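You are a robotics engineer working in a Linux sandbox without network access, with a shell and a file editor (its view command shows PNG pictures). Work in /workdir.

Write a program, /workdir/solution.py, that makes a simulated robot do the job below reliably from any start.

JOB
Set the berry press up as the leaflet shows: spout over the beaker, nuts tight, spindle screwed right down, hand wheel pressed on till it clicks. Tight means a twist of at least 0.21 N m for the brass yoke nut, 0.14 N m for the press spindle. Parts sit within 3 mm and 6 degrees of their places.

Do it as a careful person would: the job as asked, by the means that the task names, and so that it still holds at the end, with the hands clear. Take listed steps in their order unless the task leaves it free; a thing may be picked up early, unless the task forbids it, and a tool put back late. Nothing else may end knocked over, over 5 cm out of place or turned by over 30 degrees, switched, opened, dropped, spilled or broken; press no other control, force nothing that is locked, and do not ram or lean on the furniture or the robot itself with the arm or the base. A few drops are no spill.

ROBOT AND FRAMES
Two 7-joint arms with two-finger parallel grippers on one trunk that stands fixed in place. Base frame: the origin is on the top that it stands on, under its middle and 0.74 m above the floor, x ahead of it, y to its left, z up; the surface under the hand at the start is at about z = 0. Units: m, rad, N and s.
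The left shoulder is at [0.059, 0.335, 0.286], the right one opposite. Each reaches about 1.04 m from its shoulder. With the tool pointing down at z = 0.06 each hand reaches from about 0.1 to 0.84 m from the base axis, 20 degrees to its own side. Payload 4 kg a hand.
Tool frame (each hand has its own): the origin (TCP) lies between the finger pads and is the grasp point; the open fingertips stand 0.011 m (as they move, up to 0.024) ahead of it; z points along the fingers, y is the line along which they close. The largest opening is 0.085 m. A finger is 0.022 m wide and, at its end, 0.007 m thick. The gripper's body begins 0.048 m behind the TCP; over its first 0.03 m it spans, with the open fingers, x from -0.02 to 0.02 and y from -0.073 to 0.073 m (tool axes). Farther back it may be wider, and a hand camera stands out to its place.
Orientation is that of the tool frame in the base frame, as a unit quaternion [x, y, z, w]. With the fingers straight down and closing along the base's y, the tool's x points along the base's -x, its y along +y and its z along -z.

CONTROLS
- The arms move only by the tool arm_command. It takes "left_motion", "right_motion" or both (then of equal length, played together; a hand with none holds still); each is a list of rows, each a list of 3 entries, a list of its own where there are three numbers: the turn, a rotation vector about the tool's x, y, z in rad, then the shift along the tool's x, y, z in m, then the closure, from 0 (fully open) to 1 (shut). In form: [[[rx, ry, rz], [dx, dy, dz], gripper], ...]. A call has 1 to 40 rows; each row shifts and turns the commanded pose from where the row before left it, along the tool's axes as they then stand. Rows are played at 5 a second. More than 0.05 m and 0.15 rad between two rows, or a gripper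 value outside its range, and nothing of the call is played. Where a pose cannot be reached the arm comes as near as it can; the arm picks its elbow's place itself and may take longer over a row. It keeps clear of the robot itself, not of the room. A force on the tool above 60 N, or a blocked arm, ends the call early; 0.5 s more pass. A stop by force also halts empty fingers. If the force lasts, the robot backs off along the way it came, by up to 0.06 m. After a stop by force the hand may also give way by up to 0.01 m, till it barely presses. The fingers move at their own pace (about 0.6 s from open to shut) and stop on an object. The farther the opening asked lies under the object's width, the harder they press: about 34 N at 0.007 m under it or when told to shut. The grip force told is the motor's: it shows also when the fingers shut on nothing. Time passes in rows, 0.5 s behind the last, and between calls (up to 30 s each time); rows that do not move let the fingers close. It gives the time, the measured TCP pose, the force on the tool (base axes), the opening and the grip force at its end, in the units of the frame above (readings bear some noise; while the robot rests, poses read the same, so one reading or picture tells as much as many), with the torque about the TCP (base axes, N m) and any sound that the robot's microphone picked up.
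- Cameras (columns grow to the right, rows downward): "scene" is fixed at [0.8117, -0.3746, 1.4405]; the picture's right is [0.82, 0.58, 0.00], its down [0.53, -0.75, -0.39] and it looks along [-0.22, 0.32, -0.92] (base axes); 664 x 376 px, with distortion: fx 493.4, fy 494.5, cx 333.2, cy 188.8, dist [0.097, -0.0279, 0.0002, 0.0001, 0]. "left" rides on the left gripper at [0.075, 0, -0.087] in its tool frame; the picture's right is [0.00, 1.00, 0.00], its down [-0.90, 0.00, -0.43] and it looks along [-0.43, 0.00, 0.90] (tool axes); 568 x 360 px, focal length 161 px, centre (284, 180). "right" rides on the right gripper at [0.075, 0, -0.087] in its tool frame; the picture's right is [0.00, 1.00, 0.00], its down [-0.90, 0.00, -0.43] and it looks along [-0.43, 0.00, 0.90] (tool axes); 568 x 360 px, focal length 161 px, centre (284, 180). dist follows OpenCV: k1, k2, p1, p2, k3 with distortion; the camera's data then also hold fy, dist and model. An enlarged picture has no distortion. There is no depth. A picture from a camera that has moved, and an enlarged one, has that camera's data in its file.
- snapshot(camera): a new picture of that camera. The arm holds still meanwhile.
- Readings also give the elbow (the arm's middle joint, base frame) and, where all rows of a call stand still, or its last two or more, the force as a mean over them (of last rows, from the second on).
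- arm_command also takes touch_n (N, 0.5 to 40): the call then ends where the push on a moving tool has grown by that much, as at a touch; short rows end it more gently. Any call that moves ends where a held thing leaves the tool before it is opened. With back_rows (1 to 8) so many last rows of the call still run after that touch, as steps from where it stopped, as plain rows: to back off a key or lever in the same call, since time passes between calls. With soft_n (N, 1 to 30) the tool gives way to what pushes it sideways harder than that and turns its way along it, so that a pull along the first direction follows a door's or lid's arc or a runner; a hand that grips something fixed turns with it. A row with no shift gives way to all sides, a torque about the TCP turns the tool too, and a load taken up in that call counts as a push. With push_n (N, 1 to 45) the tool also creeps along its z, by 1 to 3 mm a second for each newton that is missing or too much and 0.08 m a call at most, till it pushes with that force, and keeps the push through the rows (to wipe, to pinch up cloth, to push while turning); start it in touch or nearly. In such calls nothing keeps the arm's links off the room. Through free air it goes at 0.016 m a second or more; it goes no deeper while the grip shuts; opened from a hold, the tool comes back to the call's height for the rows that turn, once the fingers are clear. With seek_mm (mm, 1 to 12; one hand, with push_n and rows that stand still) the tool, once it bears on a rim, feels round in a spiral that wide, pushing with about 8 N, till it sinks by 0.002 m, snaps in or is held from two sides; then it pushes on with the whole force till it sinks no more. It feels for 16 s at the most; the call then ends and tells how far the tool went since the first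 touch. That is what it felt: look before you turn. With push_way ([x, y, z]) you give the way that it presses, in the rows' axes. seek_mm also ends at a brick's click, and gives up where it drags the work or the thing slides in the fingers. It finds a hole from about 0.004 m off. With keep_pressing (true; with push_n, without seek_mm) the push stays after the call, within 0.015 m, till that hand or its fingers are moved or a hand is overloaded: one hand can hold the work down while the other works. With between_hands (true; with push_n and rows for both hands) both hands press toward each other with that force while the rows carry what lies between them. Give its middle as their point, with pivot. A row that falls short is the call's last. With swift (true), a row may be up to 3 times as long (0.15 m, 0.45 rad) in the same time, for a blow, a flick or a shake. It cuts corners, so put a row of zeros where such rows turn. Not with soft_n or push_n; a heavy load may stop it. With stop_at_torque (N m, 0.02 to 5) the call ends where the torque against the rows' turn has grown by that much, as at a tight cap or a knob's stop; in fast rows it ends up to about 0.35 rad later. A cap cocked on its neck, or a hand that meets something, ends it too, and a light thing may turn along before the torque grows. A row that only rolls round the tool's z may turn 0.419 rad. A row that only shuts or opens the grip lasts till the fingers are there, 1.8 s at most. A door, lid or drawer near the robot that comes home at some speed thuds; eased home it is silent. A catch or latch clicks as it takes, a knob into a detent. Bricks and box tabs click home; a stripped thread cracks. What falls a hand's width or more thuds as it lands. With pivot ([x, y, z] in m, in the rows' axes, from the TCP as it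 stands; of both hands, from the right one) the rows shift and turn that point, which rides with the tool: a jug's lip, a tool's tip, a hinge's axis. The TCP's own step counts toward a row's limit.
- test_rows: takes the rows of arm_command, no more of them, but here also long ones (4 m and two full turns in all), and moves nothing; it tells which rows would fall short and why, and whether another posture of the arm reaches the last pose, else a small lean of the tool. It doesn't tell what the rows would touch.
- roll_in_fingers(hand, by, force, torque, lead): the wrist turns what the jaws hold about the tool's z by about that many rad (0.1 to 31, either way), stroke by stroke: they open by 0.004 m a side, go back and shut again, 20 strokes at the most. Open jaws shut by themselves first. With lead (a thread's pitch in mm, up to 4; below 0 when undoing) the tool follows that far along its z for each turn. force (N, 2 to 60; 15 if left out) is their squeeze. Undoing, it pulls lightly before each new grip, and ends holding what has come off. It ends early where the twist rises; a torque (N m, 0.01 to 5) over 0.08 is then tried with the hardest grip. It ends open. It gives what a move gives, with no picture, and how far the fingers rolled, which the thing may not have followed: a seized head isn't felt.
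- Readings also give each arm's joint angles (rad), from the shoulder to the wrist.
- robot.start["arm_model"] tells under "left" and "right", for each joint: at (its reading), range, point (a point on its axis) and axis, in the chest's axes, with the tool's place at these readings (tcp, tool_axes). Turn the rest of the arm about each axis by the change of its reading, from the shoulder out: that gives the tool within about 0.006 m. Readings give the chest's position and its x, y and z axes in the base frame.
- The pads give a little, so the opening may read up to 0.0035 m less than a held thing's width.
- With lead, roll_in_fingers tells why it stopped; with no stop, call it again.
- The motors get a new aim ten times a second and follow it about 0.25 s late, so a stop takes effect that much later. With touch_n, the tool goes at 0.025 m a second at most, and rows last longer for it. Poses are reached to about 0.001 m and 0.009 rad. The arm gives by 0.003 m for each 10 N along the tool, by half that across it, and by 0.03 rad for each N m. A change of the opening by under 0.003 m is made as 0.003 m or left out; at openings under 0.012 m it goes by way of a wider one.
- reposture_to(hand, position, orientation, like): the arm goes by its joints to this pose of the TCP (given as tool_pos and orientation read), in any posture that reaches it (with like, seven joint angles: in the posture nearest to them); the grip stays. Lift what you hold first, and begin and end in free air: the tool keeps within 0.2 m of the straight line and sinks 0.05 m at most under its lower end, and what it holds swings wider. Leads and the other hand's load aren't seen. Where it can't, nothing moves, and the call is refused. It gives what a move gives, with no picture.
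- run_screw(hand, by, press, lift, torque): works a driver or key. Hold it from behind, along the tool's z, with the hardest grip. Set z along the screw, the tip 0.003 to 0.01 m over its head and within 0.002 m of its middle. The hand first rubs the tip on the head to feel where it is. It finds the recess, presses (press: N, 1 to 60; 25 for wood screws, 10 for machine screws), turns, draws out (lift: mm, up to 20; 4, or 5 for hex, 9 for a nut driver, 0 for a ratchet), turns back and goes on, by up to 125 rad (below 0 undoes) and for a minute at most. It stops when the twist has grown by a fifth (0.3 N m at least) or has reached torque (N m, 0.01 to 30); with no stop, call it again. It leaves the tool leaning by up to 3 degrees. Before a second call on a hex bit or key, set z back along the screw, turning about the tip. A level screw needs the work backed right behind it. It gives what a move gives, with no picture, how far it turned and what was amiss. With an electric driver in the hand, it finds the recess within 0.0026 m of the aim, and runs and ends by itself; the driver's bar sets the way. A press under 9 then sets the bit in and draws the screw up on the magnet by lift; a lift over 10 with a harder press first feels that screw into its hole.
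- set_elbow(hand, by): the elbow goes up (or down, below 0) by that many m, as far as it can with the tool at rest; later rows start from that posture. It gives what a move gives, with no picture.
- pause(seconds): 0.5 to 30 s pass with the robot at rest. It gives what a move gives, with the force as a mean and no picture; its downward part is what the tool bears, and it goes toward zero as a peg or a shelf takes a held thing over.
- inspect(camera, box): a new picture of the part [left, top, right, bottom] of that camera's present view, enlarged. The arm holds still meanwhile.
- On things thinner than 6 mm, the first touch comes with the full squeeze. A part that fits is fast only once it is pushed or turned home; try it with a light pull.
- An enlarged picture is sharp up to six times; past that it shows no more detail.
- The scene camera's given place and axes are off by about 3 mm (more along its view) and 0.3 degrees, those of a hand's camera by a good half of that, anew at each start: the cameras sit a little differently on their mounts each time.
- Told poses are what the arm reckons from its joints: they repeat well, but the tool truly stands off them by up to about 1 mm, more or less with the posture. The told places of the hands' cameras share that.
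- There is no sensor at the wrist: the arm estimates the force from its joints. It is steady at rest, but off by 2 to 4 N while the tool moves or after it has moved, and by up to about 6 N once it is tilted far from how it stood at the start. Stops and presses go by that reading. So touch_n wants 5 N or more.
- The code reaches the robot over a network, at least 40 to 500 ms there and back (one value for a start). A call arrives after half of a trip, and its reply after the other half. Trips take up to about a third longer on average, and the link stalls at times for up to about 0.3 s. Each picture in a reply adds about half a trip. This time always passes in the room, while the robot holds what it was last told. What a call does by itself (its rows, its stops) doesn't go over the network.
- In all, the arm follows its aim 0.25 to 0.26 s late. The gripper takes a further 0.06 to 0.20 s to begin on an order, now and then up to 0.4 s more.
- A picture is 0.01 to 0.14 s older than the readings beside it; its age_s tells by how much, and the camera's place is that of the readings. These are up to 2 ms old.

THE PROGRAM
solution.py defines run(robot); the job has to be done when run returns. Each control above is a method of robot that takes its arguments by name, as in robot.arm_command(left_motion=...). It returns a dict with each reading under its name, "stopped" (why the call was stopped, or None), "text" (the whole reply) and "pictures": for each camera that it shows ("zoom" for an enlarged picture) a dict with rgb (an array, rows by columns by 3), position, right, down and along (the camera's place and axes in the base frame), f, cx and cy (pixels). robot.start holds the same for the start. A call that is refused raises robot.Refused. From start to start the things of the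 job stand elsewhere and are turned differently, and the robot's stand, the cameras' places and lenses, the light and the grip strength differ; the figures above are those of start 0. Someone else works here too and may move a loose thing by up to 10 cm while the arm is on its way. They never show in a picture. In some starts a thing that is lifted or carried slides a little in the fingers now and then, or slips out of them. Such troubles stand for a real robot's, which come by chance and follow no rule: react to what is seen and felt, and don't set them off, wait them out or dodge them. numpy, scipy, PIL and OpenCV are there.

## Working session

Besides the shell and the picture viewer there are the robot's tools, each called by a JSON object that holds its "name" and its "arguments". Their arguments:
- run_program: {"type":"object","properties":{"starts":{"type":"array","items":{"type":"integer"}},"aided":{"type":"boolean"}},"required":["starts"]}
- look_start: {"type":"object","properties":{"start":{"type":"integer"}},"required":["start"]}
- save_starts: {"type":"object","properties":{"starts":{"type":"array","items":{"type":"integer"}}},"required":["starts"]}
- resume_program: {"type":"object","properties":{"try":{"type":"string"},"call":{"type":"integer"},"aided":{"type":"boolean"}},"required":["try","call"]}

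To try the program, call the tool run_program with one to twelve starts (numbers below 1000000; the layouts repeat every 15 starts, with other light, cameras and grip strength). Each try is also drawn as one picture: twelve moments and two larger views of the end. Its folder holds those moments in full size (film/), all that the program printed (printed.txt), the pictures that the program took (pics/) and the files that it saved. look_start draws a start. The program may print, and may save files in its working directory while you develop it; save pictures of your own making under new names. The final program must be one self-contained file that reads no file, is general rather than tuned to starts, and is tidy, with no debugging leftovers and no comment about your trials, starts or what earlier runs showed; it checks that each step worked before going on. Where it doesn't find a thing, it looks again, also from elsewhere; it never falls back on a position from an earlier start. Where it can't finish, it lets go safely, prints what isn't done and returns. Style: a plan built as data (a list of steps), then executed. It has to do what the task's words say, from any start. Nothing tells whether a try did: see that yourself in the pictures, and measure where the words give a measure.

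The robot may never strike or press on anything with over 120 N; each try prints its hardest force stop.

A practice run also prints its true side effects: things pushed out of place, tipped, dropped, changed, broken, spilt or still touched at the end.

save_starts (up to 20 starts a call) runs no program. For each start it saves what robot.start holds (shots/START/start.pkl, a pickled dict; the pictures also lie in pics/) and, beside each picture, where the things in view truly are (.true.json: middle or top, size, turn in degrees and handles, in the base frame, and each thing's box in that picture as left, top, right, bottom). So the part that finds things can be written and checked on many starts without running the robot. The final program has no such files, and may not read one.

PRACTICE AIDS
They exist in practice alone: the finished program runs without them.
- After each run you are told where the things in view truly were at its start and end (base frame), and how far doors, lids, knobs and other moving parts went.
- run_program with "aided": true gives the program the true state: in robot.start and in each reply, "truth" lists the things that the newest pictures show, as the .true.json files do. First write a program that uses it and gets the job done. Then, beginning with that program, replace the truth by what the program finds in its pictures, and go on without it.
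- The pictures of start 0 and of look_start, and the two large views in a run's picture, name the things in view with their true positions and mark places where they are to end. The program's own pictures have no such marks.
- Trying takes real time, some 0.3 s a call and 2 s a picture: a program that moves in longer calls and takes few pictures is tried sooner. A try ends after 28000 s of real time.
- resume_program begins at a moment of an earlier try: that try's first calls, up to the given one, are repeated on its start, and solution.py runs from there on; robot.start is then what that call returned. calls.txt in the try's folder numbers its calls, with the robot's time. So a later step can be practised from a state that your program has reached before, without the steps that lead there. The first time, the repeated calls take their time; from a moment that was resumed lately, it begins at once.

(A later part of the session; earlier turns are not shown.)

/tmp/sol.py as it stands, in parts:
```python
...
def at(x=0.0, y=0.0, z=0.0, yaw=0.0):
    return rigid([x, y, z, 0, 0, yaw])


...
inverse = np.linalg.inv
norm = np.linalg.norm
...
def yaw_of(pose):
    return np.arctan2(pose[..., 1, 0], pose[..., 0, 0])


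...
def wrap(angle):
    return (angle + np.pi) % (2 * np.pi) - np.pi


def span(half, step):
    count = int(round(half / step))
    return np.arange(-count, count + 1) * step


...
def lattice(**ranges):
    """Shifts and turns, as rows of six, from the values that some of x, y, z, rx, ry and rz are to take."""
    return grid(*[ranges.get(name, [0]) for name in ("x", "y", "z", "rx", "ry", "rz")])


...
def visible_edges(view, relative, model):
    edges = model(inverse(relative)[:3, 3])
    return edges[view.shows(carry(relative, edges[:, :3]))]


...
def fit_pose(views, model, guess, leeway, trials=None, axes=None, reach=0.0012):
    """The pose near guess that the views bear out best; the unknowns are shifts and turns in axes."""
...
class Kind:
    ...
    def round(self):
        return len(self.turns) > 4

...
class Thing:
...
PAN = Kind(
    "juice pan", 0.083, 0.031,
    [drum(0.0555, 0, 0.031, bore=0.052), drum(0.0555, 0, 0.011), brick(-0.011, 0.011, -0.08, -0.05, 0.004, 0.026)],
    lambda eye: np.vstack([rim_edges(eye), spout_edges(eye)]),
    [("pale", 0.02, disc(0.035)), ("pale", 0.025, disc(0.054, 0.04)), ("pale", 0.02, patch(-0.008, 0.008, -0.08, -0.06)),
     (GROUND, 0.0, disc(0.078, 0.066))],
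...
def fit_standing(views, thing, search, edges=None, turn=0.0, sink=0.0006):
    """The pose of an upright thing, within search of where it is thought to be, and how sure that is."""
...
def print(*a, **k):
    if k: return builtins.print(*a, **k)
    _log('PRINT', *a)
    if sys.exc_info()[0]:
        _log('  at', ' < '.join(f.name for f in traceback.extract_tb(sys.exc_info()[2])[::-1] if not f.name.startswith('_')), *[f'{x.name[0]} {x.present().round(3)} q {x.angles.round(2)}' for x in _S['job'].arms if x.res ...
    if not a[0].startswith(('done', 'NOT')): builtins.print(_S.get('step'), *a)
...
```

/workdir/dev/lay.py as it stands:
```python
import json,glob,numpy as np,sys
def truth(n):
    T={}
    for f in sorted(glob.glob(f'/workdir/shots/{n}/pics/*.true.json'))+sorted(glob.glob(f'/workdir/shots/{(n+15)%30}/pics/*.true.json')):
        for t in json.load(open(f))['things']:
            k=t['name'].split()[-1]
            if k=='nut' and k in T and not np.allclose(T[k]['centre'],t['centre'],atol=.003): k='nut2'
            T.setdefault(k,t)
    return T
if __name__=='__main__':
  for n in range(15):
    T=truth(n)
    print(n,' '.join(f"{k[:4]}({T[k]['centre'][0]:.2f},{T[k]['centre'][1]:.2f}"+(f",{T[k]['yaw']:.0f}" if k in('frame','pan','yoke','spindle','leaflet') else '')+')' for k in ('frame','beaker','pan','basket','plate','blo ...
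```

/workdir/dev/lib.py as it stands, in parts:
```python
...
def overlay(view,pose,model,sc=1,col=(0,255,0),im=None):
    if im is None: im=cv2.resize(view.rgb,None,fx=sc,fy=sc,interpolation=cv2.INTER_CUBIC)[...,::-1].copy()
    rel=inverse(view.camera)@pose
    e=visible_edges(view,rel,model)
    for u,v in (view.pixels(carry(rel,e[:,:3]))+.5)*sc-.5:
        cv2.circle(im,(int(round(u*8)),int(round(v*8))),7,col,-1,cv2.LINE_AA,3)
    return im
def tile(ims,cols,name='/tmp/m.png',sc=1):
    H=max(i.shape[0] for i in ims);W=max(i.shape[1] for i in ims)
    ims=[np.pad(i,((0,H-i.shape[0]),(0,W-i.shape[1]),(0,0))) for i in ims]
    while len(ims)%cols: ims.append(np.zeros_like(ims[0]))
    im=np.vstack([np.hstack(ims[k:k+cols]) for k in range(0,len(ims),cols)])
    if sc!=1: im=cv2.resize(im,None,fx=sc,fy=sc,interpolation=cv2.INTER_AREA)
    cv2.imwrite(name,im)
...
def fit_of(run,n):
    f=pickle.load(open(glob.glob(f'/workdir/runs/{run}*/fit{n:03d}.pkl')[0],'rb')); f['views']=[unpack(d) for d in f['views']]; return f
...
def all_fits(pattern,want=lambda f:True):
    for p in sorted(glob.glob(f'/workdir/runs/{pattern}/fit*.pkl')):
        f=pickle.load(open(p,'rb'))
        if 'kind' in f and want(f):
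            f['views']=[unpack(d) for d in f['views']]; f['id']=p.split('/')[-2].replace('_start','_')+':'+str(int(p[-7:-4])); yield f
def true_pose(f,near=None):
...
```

```bash
cd /workdir && cat src/i_plan.py src/e_survey.py
```

```text
# ---------------------------------------------------------------------------------------------
# The steps and the plan
# ---------------------------------------------------------------------------------------------

ATTEMPTS = 10
STROKE = 3.0


@dataclass
class Step:
    words: str
    part: str

    def look_again(self, job):
        job.search_table(job.parts[self.part])


@dataclass
class Put(Step):
    """Fetch a part and set it on another, the base.

    mark: the base's edges that show the seat. x, y: the seat in the base's frame. height: of the
    part's foot over the table once it sits. drop: how far it goes down after it could first touch.
    """
    base: str
    mark: object
    height: float
    drop: float
    x: float = 0.0
    y: float = 0.0
    check: object = None

    def seat(self, job):
        base = job.parts[self.base].pose
        return at(*carry(base, [[self.x, self.y, 0]])[0, :2], self.height, yaw_of(base))

    def do(self, job):
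        thing = job.parts[self.part]
        if thing.fitted:
            return
        way = self.choose_way(job, thing)
        arm, turn = way.arm, inverse(self.seat(job)) @ way.goal
        job.take(way, thing)
        if not any(self.lower(job, arm, turn, seek) for seek in (4, 6, 9)):
            raise Trouble(f"the {thing.kind.name} does not go into its place")
        job.let_go(arm)
        job.check_seat(arm, thing, self.seat(job) @ turn, self.check)

    def look_again(self, job):
        if not job.search_seat(job.parts[self.part], self.seat(job), self.check):
            super().look_again(job)

    def choose_way(self, job, thing):
        """A way from where the part is to its seat; where there is none, it is first laid somewhere handier."""
        for _ in range(3):
            job.rest()
            if not thing.examined and (lean_of(thing.pose) > 1 or thing.doubts(thing.pose)):
                job.examine(thing)
            planner = Planner(job.room, thing)
            way = planner.direct(self.seat(job), self.drop + 0.012, job.barred)
            if way:
                return way
            way = planner.aside(self.seat(job), job.free_spots(thing), job.barred)
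            if not way:
                break
            job.take(way, thing)
            job.lay_down(way.arm, way.goal)
        job.barred.clear()
        raise thing.missed(f"no hand can bring the {thing.kind.name} to its place")

    def lower(self, job, arm, turn, seek):
        """Set the load on its seat by sight and touch; tells whether it came to rest at the right height."""
        def tool(above):
            return raised(self.seat(job) @ turn, above) @ inverse(arm.held)

        def over():
            return arm.within_reach(arm.stance(tool(self.drop + 0.012)))

        job.peek(arm, over(), job.parts[self.base], self.mark)
        measure_load(arm)
        job.room.travel(arm, over())
        if not measure_load(arm):
            return False
        arm.glide(tool(self.drop + 0.004), 0.005, slack=0.0004)
        arm.sink(self.drop + 0.012)
        for feel in ({}, {"seek_mm": seek}):
            if arm.load.pose[2, 3] > self.height + 0.002:
                arm.bear_down(8, **feel)
        proud = arm.load.pose[2, 3] - self.height
        if -0.005 < proud <= 0.002:
            return True
        arm.withdraw(raised(arm.pose, self.drop + 0.012 - proud), 0.005)
        return False


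@dataclass
class Screw(Step):
    """Turn a part that sits on its thread until it is tight, at about the given height."""
    grips: list
    mark: object
    lead: float
    torque: float
    height: float

    def do(self, job):
        thing = job.parts[self.part]
        arm = job.stand_over(thing, self.grips, self.mark, STROKE)
        wound_back = inverse(thing.pose) @ arm.pose @ at(yaw=-STROKE / 2)
        for _ in range(20):
            arm.glide(thing.pose @ wound_back, slack=0.0006)
            reply = arm.call("roll_in_fingers", hand=arm.name, by=STROKE, force=15, lead=self.lead, torque=self.torque)
            sunk = float(reply["fingers rolled"]) / (2 * np.pi) * self.lead / 1000
            thing.pose = raised(thing.pose, -min(sunk, thing.pose[2, 3] - self.height))
            if reply["stopped"]:
                break
        job.let_go(arm)
        if "torque" not in (reply["stopped"] or ""):
            raise Trouble(f"the {thing.kind.name} did not come tight")
        if thing.pose[2, 3] > self.height + 0.0025:
            raise Trouble(f"the {thing.kind.name} jams before it is right down")
        job.check_seat(arm, thing, level(thing.pose, self.height), self.mark)


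@dataclass
class Press(Step):
    """Push a part down with the shut fingers until it clicks."""
    forces: tuple

    def do(self, job):
        thing = job.parts[self.part]
        arm = job.stand_over(thing, pinches(thing.kind.height + 0.004, 0.0, 0.0, tilts=TILTS[:5]), None)
        arm.sink(0.008)
        for force in self.forces:
            heard = arm.bear_down(force, 10)["text"]
            if "snap" in heard or "click" in heard:
                break
        else:
            raise Trouble(f"the {thing.kind.name} did not click")
        job.let_go(arm)
        job.check_seat(arm, thing, thing.pose)


NUT_GRIPS = pinches(0.004, 0.0293, 0.044, tilts=TILTS[:3])
SPINDLE_GRIPS = pinches(0.076, 0.0276, 0.044, tilts=TILTS[:3])

PLAN = [
    Put("stand the beaker in its ring", "beaker", "frame", FRAME.edges, 0.015, 0.008, y=BEAKER_Y),
    Put("set the pan on the frame, spout over the beaker", "pan", "frame", FRAME.edges, 0.078, 0.008),
    Put("set the basket in the pan", "basket", "frame", post_edges, 0.089, 0.02, check=rim_of_basket),
    Put("lay the plate in the basket", "plate", "frame", post_edges, 0.139, 0.025, check=knob_edges),
    Put("set the block on the plate", "block", "frame", post_edges, 0.151, 0.016),
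    Put("set the yoke on the posts", "yoke", "frame", post_edges, 0.2, 0.032),
    Put("start the first nut", "first nut", "frame", yoke_end_edges(1), 0.2235, 0.008, x=POST_X),
    Screw("tighten the first nut", "first nut", NUT_GRIPS, NUT.edges, 1.25, 0.32, 0.216),
    Put("start the second nut", "second nut", "frame", yoke_end_edges(-1), 0.2235, 0.008, x=-POST_X),
    Screw("tighten the second nut", "second nut", NUT_GRIPS, NUT.edges, 1.25, 0.32, 0.216),
    Put("stand the spindle in the yoke", "spindle", "yoke", bush_edges, 0.195, 0.027, check=head_edges),
    Screw("screw the spindle right down", "spindle", SPINDLE_GRIPS, head_edges, 3.0, 0.26, 0.183),
    Put("set the hand wheel on the spindle", "wheel", "spindle", head_edges, 0.263, 0.016),
    Press("press the hand wheel on till it clicks", "wheel", (28, 36, 44)),
]


def carry_out(step, job):
    """Do a step; after a mishap, free the hands, look again where needed and try anew."""
    job.barred.clear()
    lost = False
    for attempt in range(ATTEMPTS):
        try:
            if attempt:
                job.free_hands()
            if lost:
                step.look_again(job)
                lost = False
            return step.do(job)
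        except Trouble as trouble:
            print(f"  {trouble}")
            lost = lost or isinstance(trouble, Lost)
    raise Trouble(f"{ATTEMPTS} attempts failed")


def run(robot):
    job = Job(robot)
    steps = list(PLAN)
    try:
        job.get_ready()
        while steps:
            carry_out(steps[0], job)
            print("done:", steps.pop(0).words)
    except Trouble as trouble:
        print("stopped:", trouble)
    try:
        job.free_hands()
    except Trouble as trouble:
        print("could not bring the hands clear:", trouble)
    for step in steps:
        print("NOT done:", step.words)
# ---------------------------------------------------------------------------------------------
# Finding things by their colours
# ---------------------------------------------------------------------------------------------

# Mean and spread of log(red / green), log(green / blue) and log(brightness), less the table's.
COLOURS = {
    "table": ((0.0, 0.005, -0.03), (0.02, 0.04, 0.12)),
    "shade": ((0.005, 0.01, -0.45), (0.03, 0.06, 0.22)),
    "wood": ((0.07, 0.14, -0.08), (0.03, 0.055, 0.16)),
    "brass": ((0.1, 0.45, -0.2), (0.08, 0.16, 0.25)),
    "brown": ((0.27, 0.14, -0.75), (0.09, 0.1, 0.3)),
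    "red": ((0.85, -0.05, -0.85), (0.28, 0.1, 0.33)),
    "pale": ((-0.04, -0.14, 0.0), (0.025, 0.055, 0.25)),
    "black": ((-0.02, -0.12, -1.45), (0.05, 0.09, 0.35)),
}
BUFF = np.array([0.085, 0.235, 5.2])
CELL = 0.004


def colour_shares(view):
    """For each pixel, how likely each of COLOURS is; all zero where the hand is in the way."""
    logs = np.log(cv2.GaussianBlur(view.rgb.astype(np.float32), (0, 0), 0.6) + 12)
    tints = np.dstack([logs[..., 0] - logs[..., 1], logs[..., 1] - logs[..., 2], logs.mean(2)])
    ground = carry(inverse(view.camera), grid(np.arange(0.1, 1.0, 0.008), span(0.4, 0.008), [0]))
    samples = view.sample(tints, view.pixels(ground[view.shows(ground)])[None])[0]
    table = BUFF
    for width in (2.5, 1.5, 1, 1, 1):
        weights = np.exp(-0.5 * (((samples - table) / (width * np.array([0.02, 0.025, 0.12]))) ** 2).sum(1))
        table = (weights @ samples + 1e-3 * table) / (weights.sum() + 1e-3)
    tints -= table.astype(np.float32)
    reddest = np.percentile(tints[..., 0], 99.7)
    tints[..., :2] *= np.clip(1.05 / reddest, 0.9, 1.35) if reddest > 0.55 else 1.0
    plain = np.exp(-0.5 * (((tints - np.float32([0.005, 0.02, -0.05])) / np.float32([0.025, 0.04, 0.15])) ** 2).sum(2))
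    sums = cv2.blur(cv2.blur(np.dstack([plain[..., None] * tints, plain]), (61, 61)), (61, 61))
    tints -= sums[..., :3] / (sums[..., 3:] + 0.15)
    odds = np.dstack([(1 + (((tints - np.float32(mean)) / np.float32(spread)) ** 2).sum(2) / 8) ** -5.5
                      / np.prod(spread) ** 0.5 for mean, spread in COLOURS.values()])
    free = cv2.resize(view.shows(view.rays).astype(np.float32), tuple(view.size.tolist()))
    return (odds / odds.sum(2, keepdims=True) * free[..., None]).astype(np.float32)


class Survey:
    """Plans of the table's colours at any height, drawn from several views."""

    def __init__(self, views):
        self.views = views
        self.cells = np.stack(np.meshgrid(np.arange(-0.1, 1.2, CELL), span(0.72, CELL), indexing="ij"), -1)
        self.leave_out([])
        self.shares = [colour_shares(view) for view in views]

    def leave_out(self, things):
        """From now on, leave out what these things hide."""
        self.plans = {}
        for view in self.views:
            view.screen(things)

    def plan(self, colours, z):
        z = round(z / CELL) * CELL
        if z not in self.plans:
            points = np.dstack([self.cells, np.full(self.cells.shape[:2], z)])
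            total = 0.0
            for view, shares in zip(self.views, self.shares):
                seen = carry(inverse(view.camera), points)
                spots, weights = view.pixels(seen), (view.unscreened(seen) / norm(seen, axis=-1)).astype(np.float32)
                total += np.dstack([view.sample(half, spots) for half in np.dsplit(shares, 2)]) * weights[..., None]
            self.plans[z] = total / (total.sum(2, keepdims=True) + 0.3)
        return sum(self.plans[z][..., list(COLOURS).index(name)] for name in colours.split())

    def share(self, colours, points):
        """How much of these colours the table's plane shows at points."""
        cells = np.round((points[..., :2] - self.cells[0, 0]) / CELL).astype(int)
        cells = np.clip(cells, 0, np.array(self.cells.shape[:2]) - 1)
        return self.plan(colours, 0.0)[cells[..., 0], cells[..., 1]]

    def find_leaflet(self):
        """The leaflet's pose, by its colours and the lines that are printed on it."""
        moves = rigid(lattice(x=span(0.03, 0.005), y=span(0.02, 0.005), rz=span(0.1, 0.025)))
        found = []
        for pose, _ in self.candidates(LEAFLET, [], 12):
            scores = np.zeros(len(moves))
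            for view in self.views:
                relative = inverse(view.camera) @ pose
                edges = visible_edges(view, relative, leaflet_edges)
                if len(edges):
                    scores += len(edges) * view.agreement(relative @ moves, edges, 0.002)
            found.append((scores.max(), pose @ moves[scores.argmax()]))
        return max(found, key=lambda pair: pair[0])[1]

    def find_wall(self, leaflet):
        """The wall, by where the table's colour ends behind the leaflet; it is taken to be a little nearer."""
        moves = lattice(y=np.arange(0.11, 0.17, 0.002), rz=span(0.14, 0.005))
        poses, line = leaflet @ rigid(moves), grid(span(0.5, 0.02), [0], [0])
        scores = -0.2 * abs(moves[:, 5]) - 2.0 * abs(moves[:, 1] - 0.125)
        for view, away in itertools.product(self.views, (0.008, 0.02)):
            sides = [carry(inverse(view.camera) @ poses, line + step) for step in ([0, -away, 0], [0, 0, away])]
            table, wall = (view.sample(view.blueness, view.pixels(points)) for points in sides)
            scores += (np.clip(wall - table, -0.3, 0.3) * view.shows(sides[0]) * view.shows(sides[1])).sum(1)
        return poses[scores.argmax()] @ at(y=-0.005)

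    def follow_frame(self, frame):
        """The frame's pose by its edges, round about where it was."""
        views = self.nearest(frame.pose, base_edges)
        trials = lattice(x=span(0.11, 0.007), y=span(0.11, 0.007), rz=span(0.8, 0.07))
        pose, _ = fit_pose(views, skeleton_edges, frame.pose, [0.1, 0.1, 0, 0, 0, 1], trials, None, 0.006)
        return fit_standing(views, Thing(FRAME, pose), 0.003, skeleton_edges, 0.03, sink=0.0)

    def match(self, kind):
        """For each cell, how well the kind's looks fit there at best, and at which yaw."""
        plans = [self.plan(colours, z) for colours, z, _ in kind.looks]
        period = 2 * np.pi / (1 if kind is SPINDLE else len(kind.turns))
        yaws = np.arange(0, period, np.radians(7.5)) if period > 1 else [0.0]
        best, best_yaw = np.zeros((2, *self.cells.shape[:2]))
        for yaw in yaws:
            score = 1.0
            for plan, (_, _, points) in zip(plans, kind.looks):
                spots = np.round(points @ at(yaw=yaw)[:2, :2].T / CELL).astype(int)
                half = abs(spots).max()
                kernel = np.zeros((2 * half + 1, 2 * half + 1), np.float32)
                np.add.at(kernel, tuple((spots + half).T), 1 / len(spots))
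                score = score * (cv2.filter2D(plan, -1, kernel, borderType=cv2.BORDER_CONSTANT) + 0.002)
            best_yaw[score > best] = yaw
            best = np.maximum(best, score)
        return best ** (1 / len(plans)), best_yaw

    def nearest(self, pose, model):
        """The hands' nearest views that show most of a model's edges."""
        views = []
        for view in sorted(self.views, key=lambda view: norm(view.camera[:3, 3] - pose[:3, 3])):
            relative = inverse(view.camera) @ pose
            share = len(visible_edges(view, relative, model)) / len(model(inverse(relative)[:3, 3]))
            if view.tool is not None and share > 0.6:
                views.append(view)
        return views[:4]

    def bear_out(self, thing):
        """The pose near by at which a thing's edges fit the views best, and how well."""
        kind, pose = thing.kind, thing.pose
        model = {PAN: rim_edges, SPINDLE: spindle_outline}.get(kind, kind.edges)
        views = self.nearest(pose, model)
        if not views:
            return pose, 0.2
        if kind is SPINDLE:
            pose, support = fit_lying(views, thing, 0.014)
            return pose, max(support, 0.0) * len(views) / (len(views) + 0.3)
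        middle = at(*thing.points(model).mean(0))
        steps = span(0.027 if kind is PAN else 0.015, 0.003)
        trials = lattice(x=steps, y=steps, rz=span(0.1 if kind in (FRAME, YOKE, HOLDER) else 0.0, 0.05))
        trials = middle @ rigid(trials) @ inverse(middle) @ pose
        scores = 0.0
        for view in views:
            edges = visible_edges(view, inverse(view.camera) @ pose, model)
            scores = scores + view.agreement(inverse(view.camera) @ trials, edges[::len(edges) // 60 + 1], 0.001)
        return trials[scores.argmax()], max(scores.max(), 0.0) / (len(views) + 0.3)

    def candidates(self, kind, others, count):
        """The poses on the table, beside the other things, at which the kind's colours fit best, with their scores."""
        scores, yaws = self.match(kind)
        ground = np.dstack([self.cells, np.full(scores.shape, 0.008)])
        for other in others:
            if {kind, other.kind} != {SPINDLE, HOLDER}:
                scores[other.distance(ground) < 0.005] = 0
        for _ in range(count):
            cell = np.unravel_index(scores.argmax(), scores.shape)
            pose = at(*self.cells[cell], yaw=yaws[cell])
            yield pose @ LYING if kind is SPINDLE else pose, scores[cell]
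            scores[norm(self.cells - self.cells[cell], axis=2) < max(0.028, kind.radius / 5)] = 0

    def find(self, thing, others):
        """The likeliest pose of a thing by colours and edges, rather near to where it was, and not where it was missed."""
        found = []
        for pose, colours in self.candidates(thing.kind, others, 12):
            pose, edges = self.bear_out(replace(thing, pose=pose))
            near = 1 + np.exp(-(norm(pose[:2, 3] - thing.pose[:2, 3]) / 0.13) ** 2) / 2
            found.append((colours ** 2 * (edges + 0.15) * near * 0.75 ** thing.doubts(pose), pose))
        return max(found, key=lambda pair: pair[0])[1]
```

```bash
cd /workdir && cat dev/lib.py dev/harness.py
```

```text
import sys,pickle,glob,os
src=''.join(open(f).read() for f in sorted(glob.glob('/workdir/src/[a-y]_*.py')))
open('/tmp/_lib.py','w').write(src)
exec(compile(src,'/tmp/_lib.py','exec'))
np.set_printoptions(precision=4, suppress=True, linewidth=200)
def oldfix(f):
    f=pickle.load(open('/workdir/dev/'+f,'rb')); return LENS@rigid(np.r_[f[:3],-f[3:6]])
def lview(l,lens):
    return View(l[4],l[2]@lens,l[2],l[3])
def overlay(view,pose,model,sc=1,col=(0,255,0),im=None):
    if im is None: im=cv2.resize(view.rgb,None,fx=sc,fy=sc,interpolation=cv2.INTER_CUBIC)[...,::-1].copy()
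    rel=inverse(view.camera)@pose
    e=visible_edges(view,rel,model)
    for u,v in (view.pixels(carry(rel,e[:,:3]))+.5)*sc-.5:
        cv2.circle(im,(int(round(u*8)),int(round(v*8))),7,col,-1,cv2.LINE_AA,3)
    return im
def tile(ims,cols,name='/tmp/m.png',sc=1):
    H=max(i.shape[0] for i in ims);W=max(i.shape[1] for i in ims)
    ims=[np.pad(i,((0,H-i.shape[0]),(0,W-i.shape[1]),(0,0))) for i in ims]
    while len(ims)%cols: ims.append(np.zeros_like(ims[0]))
    im=np.vstack([np.hstack(ims[k:k+cols]) for k in range(0,len(ims),cols)])
    if sc!=1: im=cv2.resize(im,None,fx=sc,fy=sc,interpolation=cv2.INTER_AREA)
    cv2.imwrite(name,im)
def unwrap(view,pose,z0,z1,r,res=1e-4):
    eye=(inverse(pose)@view.camera)[:3,3]; s=np.array([-eye[1],eye[0],0]); s/=norm(s)
    Z,S=np.meshgrid(np.arange(z0,z1,res),np.arange(-r,r,res))
    P=S[...,None]*s+Z[...,None]*UP
    im=view.sample(view.rgb,view.pixels(carry(inverse(view.camera)@pose,P.reshape(-1,3)).reshape(P.shape)))[...,::-1].copy()
    for z in np.arange(np.ceil(z0/.005)*.005,z1,.005): cv2.line(im,(int(round((z-z0)/res)),0),(int(round((z-z0)/res)),8+6*(round(z/.005)%2==0)),(255,0,0),1)
    return im
sys.path.insert(0,'/workdir/dev')
from lay import truth as truth_of
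def start_of(n): return pickle.load(open(f'/workdir/shots/{n}/start.pkl','rb'))
def tool_of(st,h):
    P=np.eye(4); P[:3,:3]=Rotation.from_quat(st[h+'_orientation']).as_matrix(); P[:3,3]=st[h+'_tool_pos']; return P
def tpose(T,k):
    t=T[k]; P=at(t['centre'][0],t['centre'][1],0,np.radians(t['yaw']))
    return P@at(y={'frame':0.035,'pan':0.0135}.get(k,0))
def old_views(tag):
    L=pickle.load(open('/workdir/runs/005_start4/log.pkl','rb')); out=[]
    for l in L:
        if l[0]==tag:
            P=np.eye(4); P[:3,3]=l[2][0]; P[:3,:3]=l[2][1]
            out.append(View(l[3],P@oldfix('fix4b.pkl' if l[1][0]=='r' else 'fix4l.pkl'),P,.085))
    return out
def refine(views,make,g0,pose,names=None,reach=.001,yaw=False):
    """make(g)->model; per-view xy offsets with prior"""
    g=np.array(g0,float); n=len(g); x=np.zeros(n+3+2*len(views)); x[:n]=g
    def rel(x,i): return inverse(views[i].camera)@pose@at(x[n]+x[n+3+2*i],x[n+1]+x[n+4+2*i],0,x[n+2])
    for w in (2,1.5,1,.7,.5):
        F=[];M=[]
        for i,v in enumerate(views):
            eye=inverse(rel(x,i))[:3,3]; e=make(x[:n])(eye); m=v.shows(carry(rel(x,i),e[:,:3])); M.append((eye,m)); F.append(v.find_edges(rel(x,i),e[m],reach*w))
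        res=lambda x:np.concatenate([((v.pixels(carry(rel(x,i),make(x[:n])(M[i][0])[M[i][1],:3]))-F[i][0])*F[i][1]).sum(1)*F[i][2] for i,v in enumerate(views)])
        ok=np.concatenate([f[3] for f in F])
        for it in range(3):
            r=res(x); W=ok/(1+(r/(reach*w/4))**2)/(1.5e-4**2)/8
            J=np.array([(res(x+1e-5*e)-r)/1e-5 for e in np.eye(len(x))]).T
            st=np.r_[[.002]*n,.003,.003,.03 if yaw else 1e-6,[.0003]*(2*len(views))]**-2; x0=np.r_[g0,np.zeros(len(x)-n)]
            x-=np.linalg.solve(J.T*W@J+np.diag(st),J.T*W@r+st*(x-x0))
    print('g',np.round(x[:n]*1000,2),'pose',x[n:n+3],'support',(ok&(abs(r)<3e-4)).mean().round(2))
    return x[:n],pose@at(x[n],x[n+1],0,x[n+2])
KINDS={k:v for k,v in list(globals().items()) if isinstance(v,Kind)}
def unpack(d):
    v=View(dict(rgb=cv2.imdecode(d['png'],1),f=d['focal'][0],fy=d['focal'][1],cx=d['centre'][0]+.5,cy=d['centre'][1]+.5,dist=d['bend']),d['camera'],d['tool'],d['opening'],[Thing(KINDS[k],p) for k,p in d['screens']])
    for k,x in d.get('more',{}).items(): setattr(v,k,x)
    return v
def fit_of(run,n):
    f=pickle.load(open(glob.glob(f'/workdir/runs/{run}*/fit{n:03d}.pkl')[0],'rb')); f['views']=[unpack(d) for d in f['views']]; return f
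import re
def all_fits(pattern,want=lambda f:True):
    for p in sorted(glob.glob(f'/workdir/runs/{pattern}/fit*.pkl')):
        f=pickle.load(open(p,'rb'))
        if 'kind' in f and want(f):
            f['views']=[unpack(d) for d in f['views']]; f['id']=p.split('/')[-2].replace('_start','_')+':'+str(int(p[-7:-4])); yield f
def true_pose(f,near=None):
    K=KINDS[f['kind']]; near=f['pose'] if near is None else near; off=[0,{FRAME:-.035,PAN:-.0135}.get(K,0),K.height/2]
    ts=[t for t in f['truth'] if t['name'].split()[-1]==K.name.split()[-1]]
    if not ts: return None
    t=min(ts,key=lambda t:norm(t['centre']-carry(near,[off])[0]))
    if K.round: P=near.copy(); P[:3,3]+=t['centre']-carry(near,[off])[0]; return P
    y=np.radians(t['yaw']); y=yaw_of(near)+wrap((y-yaw_of(near))*len(K.turns))/len(K.turns)
    return at(*t['centre'],y)@at(*-np.array(off))


# ================= development harness (not part of the final program) =================
import pickle, time, traceback, sys
np.set_printoptions(precision=4, suppress=True, linewidth=200)
_S = dict(job=None, n=0, calls=0, truth=[])
_KINDS = {k: v for k, v in list(globals().items()) if isinstance(v, Kind)}
def _kname(kind): return next(k for k, v in _KINDS.items() if v is kind)
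def _log(*a):
    j = _S['job']
    with open('log.txt', 'a') as f: print(f"[{_S['calls']:3d} {j.readings['t'] if j else 0:6.1f}]", *a, file=f)
import builtins
def print(*a, **k):
    if k: return builtins.print(*a, **k)
    _log('PRINT', *a)
    if sys.exc_info()[0]:
        _log('  at', ' < '.join(f.name for f in traceback.extract_tb(sys.exc_info()[2])[::-1] if not f.name.startswith('_')), *[f'{x.name[0]} {x.present().round(3)} q {x.angles.round(2)}' for x in _S['job'].arms if x.rest is None or norm(x.present() - x.rest) > .02])
    if not a[0].startswith(('done', 'NOT')): builtins.print(_S.get('step'), *a)
class _Proxy:
    def __init__(s, robot, start): s._r = robot; s.start = start; s.Refused = robot.Refused
    def __getattr__(s, name):
        def call(**k):
            _S['calls'] += 1
            r = getattr(s._r, name)(**k)
            if r.get('truth'): _S['truth'] = r['truth']
            extra = [l for l in r['text'].split('\n') if not l.startswith(('left_', 'right_', 'chest', 't:')) and 'joints allow a turn' not in l]
            if name == 'test_rows':
                if 'every row is in reach' not in r: _log('TEST', r['text'][:300].replace('\n', ' | '))
            elif name not in ('inspect', 'snapshot') and ([l for l in extra if not l.startswith(('stops so far', 'hardest press'))] or r['stopped']):
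                extra = [l.replace('the force on the tool changed by as much as was asked', 'TOUCH').split('; the commanded pose')[0] for l in extra]
                h = k.get('hand') or ('left' if 'left_motion' in k else 'right')
                _log('  said', name, h[0], ' | '.join(extra)[:260], 'F', r[h + '_wrist_force'], 'z', r[h + '_tool_pos'][2], *(['elb', r[h + '_elbow'], 'q7', r[h + '_joint angles'][6], r[h + '_tool_pos'][:2], r[h + '_opening'], r[h + '_moment']] if name == 'roll_in_fingers' else []))
            return r
        return call
def _pack(v): return dict(png=cv2.imencode('.png', v.rgb)[1], focal=v.focal, centre=v.centre, bend=v.bend, camera=v.camera, tool=v.tool, opening=v.opening, screens=[], more=dict(depths=v.depths))
def _save(tag, views, **k):
    _S['n'] += 1
    pickle.dump(dict(tag=tag, views=[_pack(v) for v in views], truth=_S['truth'], **k), open(f"fit{_S['n']:03d}.pkl", 'wb'))
    return _S['n']
def _err(kind, pose):
    c = carry(pose, [[0, {FRAME: -0.035, PAN: -0.0135}.get(kind, 0), kind.height / 2]])[0]
    ts = [t for t in _S['truth'] if t['name'].split()[-1] == kind.name.split()[-1]]
    if not ts: return ''
    t = min(ts, key=lambda t: norm(t['centre'] - c))
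    a = '' if kind.round else ' yaw %.1f' % np.degrees(wrap((yaw_of(pose) - np.radians(t['yaw'])) * len(kind.turns)) / len(kind.turns))
    return f"err {np.round((c - t['centre']) * 1000, 1)}{a} tilt {np.degrees(lean_of(pose)):.1f}/{t['tilt']}"
def _caller():
    n = sys._getframe(2).f_code.co_name
    return {'fit_loose': 'locate', 'fit_seated': 'check_seat'}.get(n, n)
def _wrap_fit(name):
    f = globals()[name]
    def g(views, thing, *a, **k):
        _S['depth'] = _S.get('depth', 0) + 1
        pose, s = f(views, thing, *a, **k); _S['depth'] -= 1
        if not _S['depth'] and _caller() != 'bear_out':
            n = _save(name, views, kind=_kname(thing.kind), guess=thing.pose, pose=pose, support=s, step=_S.get('step'), caller=_caller())
            _log(f"  fit{n} {_caller()} {thing.kind.name} s={s:.2f} moved {np.round((pose[:3,3]-thing.pose[:3,3])*1000,1)} {np.degrees(norm(turn_of(inverse(pose)@thing.pose))):.1f}deg", _err(thing.kind, pose))
        return pose, s
    globals()[name] = g
for _n in ('fit_standing', 'fit_pan', 'fit_lying', 'fit_fallen'): _wrap_fit(_n)
_look = Arm.look
def _look2(s, *a, **k): _S['view'] = _look(s, *a, **k); return _S['view']
Arm.look = _look2
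_fl = fit_load
def fit_load(*a):
    r = _fl(*a); _S['sup'] = r[1]; return r
_ml = measure_load
def measure_load(arm, *a, **k):
    before, held = arm.load.pose, arm.held; ok = _ml(arm, *a, **k)
    n = _save('load', [_S['view']], kind=_kname(arm.load.kind), guess=before, pose=arm.load.pose, ok=ok, step=_S.get('step'), caller='load', nominal=inverse(arm.grip.pose))
    p = at(z=fingertip(arm.opening) - .008); d = inverse(p) @ arm.held @ arm.grip.pose @ p
    _log(f"  fit{n} load {arm.load.kind.name} ok={ok} {_S['sup']:.2f} open {arm.opening:.4f} off {np.round(d[:3,3]*1000,1)} {np.degrees(turn_of(d)).round(1)}", _err(arm.load.kind, arm.load.pose))
    return ok
_fp = Job.find_parts
def _fp2(s, survey):
    _fp(s, survey); n = _save('survey', survey.views, things={k: t.pose for k, t in s.parts.items()}, fixtures=[t.pose for t in s.fixtures])
    _log('survey', n, 'wall', s.fixtures[2].pose[:2, 3], np.degrees(yaw_of(s.fixtures[2].pose)).round(1))
    for k, t in s.parts.items(): _log('    ', k, t.pose[:2, 3], _err(t.kind, t.pose))
Job.find_parts = _fp2
_take = Job.take
def _take2(s, way, thing):
    _log(f"take {thing.kind.name} {way.arm.name} cost {way.cost:.2f} grasp {way.arm.stance(way.grasp(thing))} goal {way.arm.stance(way.goal @ way.grip.pose)}")
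    _take(s, way, thing); _log(f"  held {way.arm.opening:.4f} F {way.arm.reading('wrist_force')}")
Job.take = _take2
_lg = Job.let_go
def _lg2(arm):
    if arm.load: _log(f"  let go at z {arm.load.pose[2,3]:.4f} F {arm.reading('wrist_force')}")
    _lg(arm)
Job.let_go = staticmethod(_lg2)
_sink = Arm.sink
def _sink2(s, *a, **k):
    hit = _sink(s, *a, **k); _log(f"  sank hit={hit} z {(s.load.pose if s.load else s.pose)[2,3]:.4f}"); return hit
Arm.sink = _sink2
_rp = Arm.reposture
def _rp2(s, angles):
    e, t, p = s.reading('elbow'), s.readings['t'], s.pose; _rp(s, angles)
    if s.readings['t'] > t: _log(f"  tuck {s.name} {e} -> {s.reading('elbow')} off {abs(s.angles - angles).max():.2f} tool {1000 * norm(s.pose - p):.1f} in {s.readings['t'] - t:.1f}s", *([s.chain.place(s.chain.rolled(s.angles, 1.5))[1][3]] if sys._getframe(1).f_code.co_name == 'stand_over' else []))
Arm.reposture = _rp2
_co = carry_out
def carry_out(step, job):
    i = PLAN.index(step) if False else [s is step for s in _FULL].index(True); _S['step'] = i
    pickle.dump(dict(parts={k: (t.pose, t.fitted, t.examined) for k, t in job.parts.items()}, fixtures=[(_kname(t.kind), t.pose) for t in job.fixtures], ground=job.free_ground,
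                     arms=[(a.lens, a.rest, a.closure) for a in job.arms], start={k: job.start[k] for k in ('arm_model', 'chest position', 'chest axes')}, calls=_S['calls'], step=i), open(f'state{i}.pkl', 'wb'))
    _log(f'STEP {i} {step.words} (real {time.time() - _S["t0"]:.0f})')
    _co(step, job)
_FULL = list(PLAN)
_init = Job.__init__
def _init2(s, robot): _init(s, robot); _S['job'] = s
Job.__init__ = _init2
_run = run
def run(robot):
    _S.update(t0=time.time(), n=0, calls=0); start = dict(robot.start); first = 0
    if _RESUME:
        st = pickle.load(open(_RESUME, 'rb')); start.update(st['start']); first = st['step']; _S['calls'] = st['calls']
        def ready(s):
            s.fixtures = [Thing(_KINDS[k], p) for k, p in st['fixtures']]
            s.leaflet, s.wall = s.fixtures[1:]
            for k, v in st['parts'].items(): s.parts[k].pose, s.parts[k].fitted, s.parts[k].examined = v
            s.room.things = s.fixtures + list(s.parts.values()); s.free_ground = st['ground']
            for a, v in zip(s.arms, st['arms']): a.lens, a.rest, a.closure = v
        Job.get_ready = ready
    PLAN[:] = _FULL[first:_LAST]
    _run(_Proxy(robot, start)); _log(f'END (real {time.time() - _S["t0"]:.0f})')
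    T = robot.snapshot(camera='scene').get('truth') or []; F = [t for t in T if t['name'].endswith('frame')]
    if F:
        P = at(*F[0]['centre'][:2], 0, np.radians(F[0]['yaw'])) @ at(y=.035); out = []
        want = dict(beaker=(0, -.088, .0425), pan=(0, -.0135, .0935), basket=(0, 0, .1265), plate=(0, 0, .153), block=(0, 0, .166), yoke=(0, 0, .211), nut=(.078, 0, .2245), spindle=(0, 0, .231), wheel=(0, 0, .2755))
        for t in T:
            k = t['name'].split()[-1]
            if k in want:
                c = carry(inverse(P), [t['centre']])[0]; c[0] = abs(c[0]) if k == 'nut' else c[0]; e = (c - want[k]) * 1000
                out.append(f"{k[:3]} {norm(e[:2]):.1f}/{e[2]:.0f}" + (f"/{np.degrees(wrap(np.radians(t['yaw'] - F[0]['yaw']))):.0f}d" if k == 'pan' else '') + (f" t{t['tilt']}" if t['tilt'] else ''))
        _log('FINAL', ' '.join(out))
```

```bash
cd /workdir && cat > /tmp/a.py <<'E'
exec(open('dev/lib.py').read())
ims=[]
for n in (10,15,21,32,27,20):
    f=fit_of('039_start41',n); v=f['views'][0]
    pose,_=fit_standing(f['views'],Thing(PAN,f['guess']),.016,rim_edges)
    turns = lattice(rz=span(np.pi, 0.01))
    turned, spout = fit_pose(f['views'], spout_edges, pose, [0, 0, 0, 0, 0, 0.1], turns)
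    print(n,len(f['views']),'spout',spout,np.degrees(yaw_of(turned)),np.degrees(yaw_of(true_pose(f))), [len(visible_edges(v,inverse(v.camera)@true_pose(f),spout_edges)) for v in f['views']])
    im=overlay(v,true_pose(f),PAN.edges); s=600/im.shape[1]; ims.append(cv2.resize(im,None,fx=s,fy=s))
tile(ims,3)
E
python3 /tmp/a.py
```

```text
10 1 spout 0.0 -70.70833985567997 -73.0 [0]
15 2 spout 0.4625 -73.09597066154977 -73.00000000000001 [40, 40]
21 1 spout 0.0 -73.01583332700469 -73.00000000000001 [0]
32 1 spout 0.0 -68.84186311666204 -70.0 [0]
27 1 spout 0.75 -73.05567300098998 -73.00000000000001 [40]
20 2 spout 0.5375 -72.92456422778437 -73.0 [40, 40]
```

View /tmp/m.png

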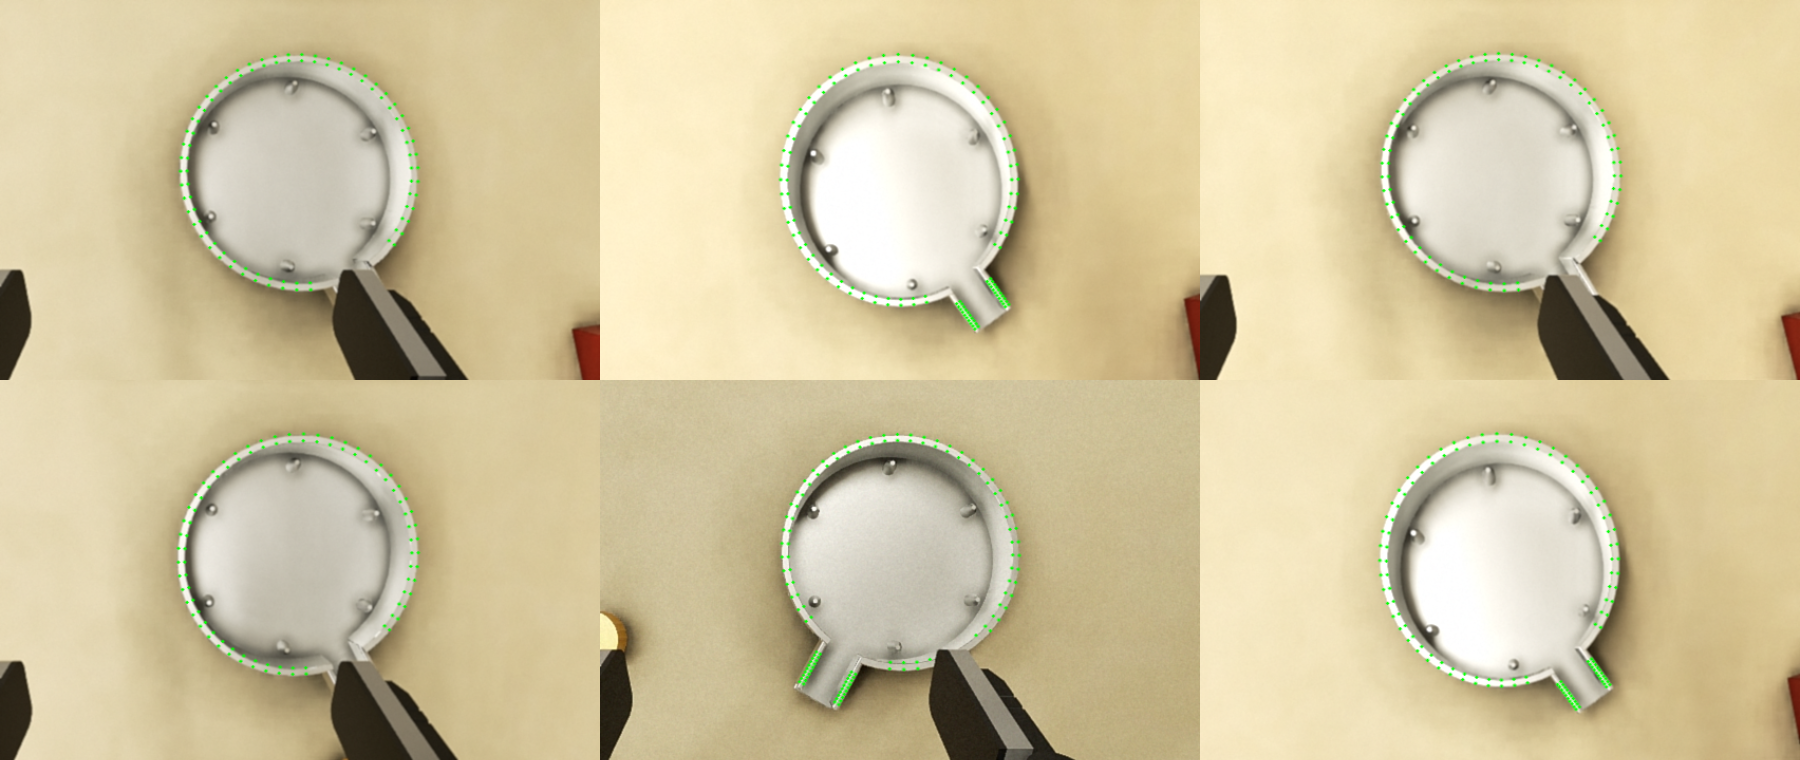

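```bash
cd /workdir && cat > /tmp/a.py <<'E'
exec(open('dev/lib.py').read())
rows=[]
for f in all_fits('03[1589]_*',lambda f:f['kind']=='PAN' and f['tag']!='load' and f['caller'] in('locate','find_parts','check_seat','examine')):
    T=true_pose(f)
    if T is None or norm(T[:2,3]-f['guess'][:2,3])>.012 or abs(T[2,3]-f['guess'][2,3])>.004: continue
    V=f['views']
    pose,_=fit_standing(V,Thing(PAN,at(*f['guess'][:3,3],yaw_of(T))),.008,rim_edges)
    vis=[len(visible_edges(v,inverse(v.camera)@pose,spout_edges)) for v in V]
    t,s=fit_pose(V, spout_edges, pose, [0,0,0,0,0,.1], lattice(rz=span(.12,.01)))
    fs=0
    for a in (np.pi,np.pi/2,-np.pi/2):
        t2,s2=fit_pose(V, spout_edges, pose@at(yaw=a), [0,0,0,0,0,.1], lattice(rz=span(.8,.01)))
        fs=max(fs,s2)
    rows.append((f['id'],f['caller'],len(V),min(vis),s,np.degrees(wrap(yaw_of(t)-yaw_of(T))),fs,norm(V[0].camera[:3,3]-T[:3,3])))
import collections
for c in ('locate','find_parts','check_seat','examine'):
    R=[r for r in rows if r[1]==c]
    print(c,len(R),'true',np.sort([r[4] for r in R]).round(2)[:14],'false',np.sort([r[6] for r in R]).round(2)[::-1][:8],'yawerr',np.sort([abs(r[5]) for r in R if r[4]>.3]).round(1)[::-1][:6])
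for r in rows:
    if r[4]<.55 or r[6]>.3 or r[3]<30: print(r[0],r[1],r[2],r[3],*np.round(r[4:],2))
E
time python3 /tmp/a.py
```

```text
locate 137 true [0.   0.   0.   0.   0.   0.   0.   0.   0.   0.   0.   0.   0.   0.49] false [0.46 0.38 0.35 0.35 0.34 0.32 0.28 0.28] yawerr [2.8 2.1 1.5 0.9 0.8 0.8]
find_parts 79 true [0.   0.   0.   0.   0.   0.   0.   0.32 0.37 0.39 0.46 0.46 0.48 0.48] false [0.22 0.11 0.1  0.1  0.08 0.06 0.06 0.05] yawerr [3.2 3.1 2.5 2.4 2.3 2.3]
check_seat 45 true [0.   0.02 0.18 0.2  0.22 0.28 0.3  0.38 0.52 0.52 0.57 0.65 0.68 0.7 ] false [0.61 0.6  0.5  0.47 0.42 0.4  0.4  0.4 ] yawerr [1.6 0.7 0.7 0.7 0.7 0.6]
examine 3 true [0.49 0.57 0.65] false [0.02 0.01 0.  ] yawerr [0.3 0.1 0.1]
031_27:2 find_parts 3 20 0.71 3.19 0.0 0.45
031_27:15 check_seat 1 40 0.3 -0.6 0.27 0.2
031_29:19 locate 1 0 0.0 -6.88 0.0 0.19
031_33:18 check_seat 1 40 0.88 0.31 0.4 0.2
031_45:2 find_parts 4 40 0.37 -1.83 0.0 0.41
031_45:7 find_parts 4 40 0.54 0.3 0.06 0.37
031_81:15 check_seat 1 40 0.8 0.09 0.4 0.2
031_83:2 find_parts 2 40 0.48 -0.38 0.0 0.44
031_83:7 find_parts 3 40 0.48 -2.06 0.0 0.44
031_83:18 locate 1 40 0.92 0.37 0.35 0.23
031_83:19 locate 1 40 1.0 0.39 0.35 0.19
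031_83:23 check_seat 1 40 0.78 -0.18 0.4 0.2
031_84:15 check_seat 1 40 0.38 -0.12 0.2 0.19
031_85:15 check_seat 1 40 0.9 0.11 0.33 0.2
031_86:10 locate 1 0 0.0 -6.88 0.0 0.24
031_86:15 locate 1 0 0.0 -6.88 0.08 0.19
031_88:15 check_seat 1 40 0.52 -0.11 0.36 0.2
031_94:15 check_seat 1 40 0.98 0.01 0.4 0.2
035_101:10 locate 1 0 0.0 -6.88 0.05 0.24
035_101:15 locate 1 0 0.0 -6.88 0.04 0.19
035_101:22 check_seat 1 40 0.72 -0.71 0.5 0.2
035_102:2 find_parts 3 25 0.6 1.77 0.0 0.44
035_102:15 check_seat 1 40 0.18 -0.16 0.0 0.19
035_103:2 find_parts 4 0 0.0 -0.57 0.01 0.43
035_103:15 check_seat 1 40 0.22 6.91 0.35 0.19
035_104:11 locate 1 0 0.0 -6.88 0.0 0.19
035_105:2 find_parts 4 40 0.46 0.5 0.0 0.41
035_105:13 find_parts 4 40 0.53 0.68 0.02 0.35
035_105:20 check_seat 1 40 1.0 -0.18 0.33 0.2
035_106:2 find_parts 4 7 0.0 0.0 0.03 0.43
035_110:2 find_parts 3 40 0.53 -0.54 0.02 0.41
035_110:15 check_seat 1 40 0.88 0.25 0.42 0.2
035_111:2 find_parts 4 0 0.0 0.0 0.01 0.42
035_111:7 find_parts 4 0 0.0 -0.57 0.01 0.42
035_111:20 check_seat 1 40 1.0 -0.19 0.4 0.2
038_113:13 locate 1 40 1.0 -0.37 0.32 0.23
038_113:14 locate 1 40 1.0 -0.46 0.46 0.19
038_113:18 check_seat 1 40 0.7 -0.21 0.6 0.2
038_114:2 find_parts 3 40 0.51 0.29 0.0 0.45
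038_114:15 check_seat 1 40 0.28 -0.39 0.0 0.2
038_115:15 check_seat 1 40 0.9 0.11 0.4 0.2
038_116:2 find_parts 2 40 0.32 -1.32 0.0 0.44
038_116:10 locate 1 0 0.0 -6.88 0.05 0.24
038_116:15 locate 1 0 0.0 -6.88 0.03 0.19
038_116:17 find_parts 4 40 0.52 2.15 0.0 0.35
038_116:20 locate 1 0 0.0 -6.88 0.02 0.19
038_116:27 check_seat 1 40 0.85 -0.64 0.4 0.2
038_117:2 find_parts 3 15 0.63 1.09 0.0 0.45
038_117:15 check_seat 1 40 0.02 0.32 0.0 0.2
038_118:2 find_parts 4 0 0.0 0.57 0.0 0.43
038_118:15 check_seat 1 40 0.52 1.64 0.47 0.19
038_119:11 locate 1 0 0.0 -6.88 0.08 0.19
038_119:18 check_seat 1 40 0.95 0.01 0.33 0.2
038_121:2 find_parts 4 40 0.51 1.61 0.0 0.43
038_121:15 check_seat 1 40 0.92 -0.04 0.4 0.2
038_123:18 check_seat 1 40 0.95 0.63 0.4 0.2
039_30:2 find_parts 4 40 0.52 -0.18 0.0 0.41
039_30:7 find_parts 3 40 0.52 -0.2 0.01 0.42
039_30:13 find_parts 3 40 0.46 0.21 0.02 0.43
039_30:16 find_parts 4 40 0.51 0.3 0.0 0.41
039_31:7 find_parts 4 0 0.0 0.0 0.03 0.44
039_32:25 check_seat 1 40 0.9 0.09 0.33 0.2
039_35:2 find_parts 4 40 0.52 -2.03 0.0 0.41
039_36:2 find_parts 4 0 0.0 -0.57 0.04 0.42
039_36:7 find_parts 4 40 0.39 -2.06 0.0 0.41
039_36:30 locate 2 40 0.55 -0.19 0.34 0.21
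039_36:32 locate 1 40 0.57 -2.85 0.38 0.19
039_36:36 check_seat 1 40 0.2 -0.49 0.61 0.2
039_41:10 locate 1 0 0.0 -6.88 0.02 0.24
039_41:14 examine 2 40 0.49 -0.1 0.01 0.23
039_41:15 locate 2 40 0.49 -0.11 0.01 0.23
039_41:20 locate 2 40 0.52 0.07 0.02 0.23
039_41:21 locate 1 0 0.0 -6.88 0.02 0.23
039_41:32 locate 1 0 0.0 -5.53 0.0 0.23
039_42:2 find_parts 3 11 0.74 0.31 0.02 0.44
039_42:15 check_seat 1 40 0.0 0.0 0.3 0.19
039_43:13 find_parts 4 29 0.69 1.73 0.01 0.43
real	0m34.551s
user	0m31.822s
sys	0m1.911s
```

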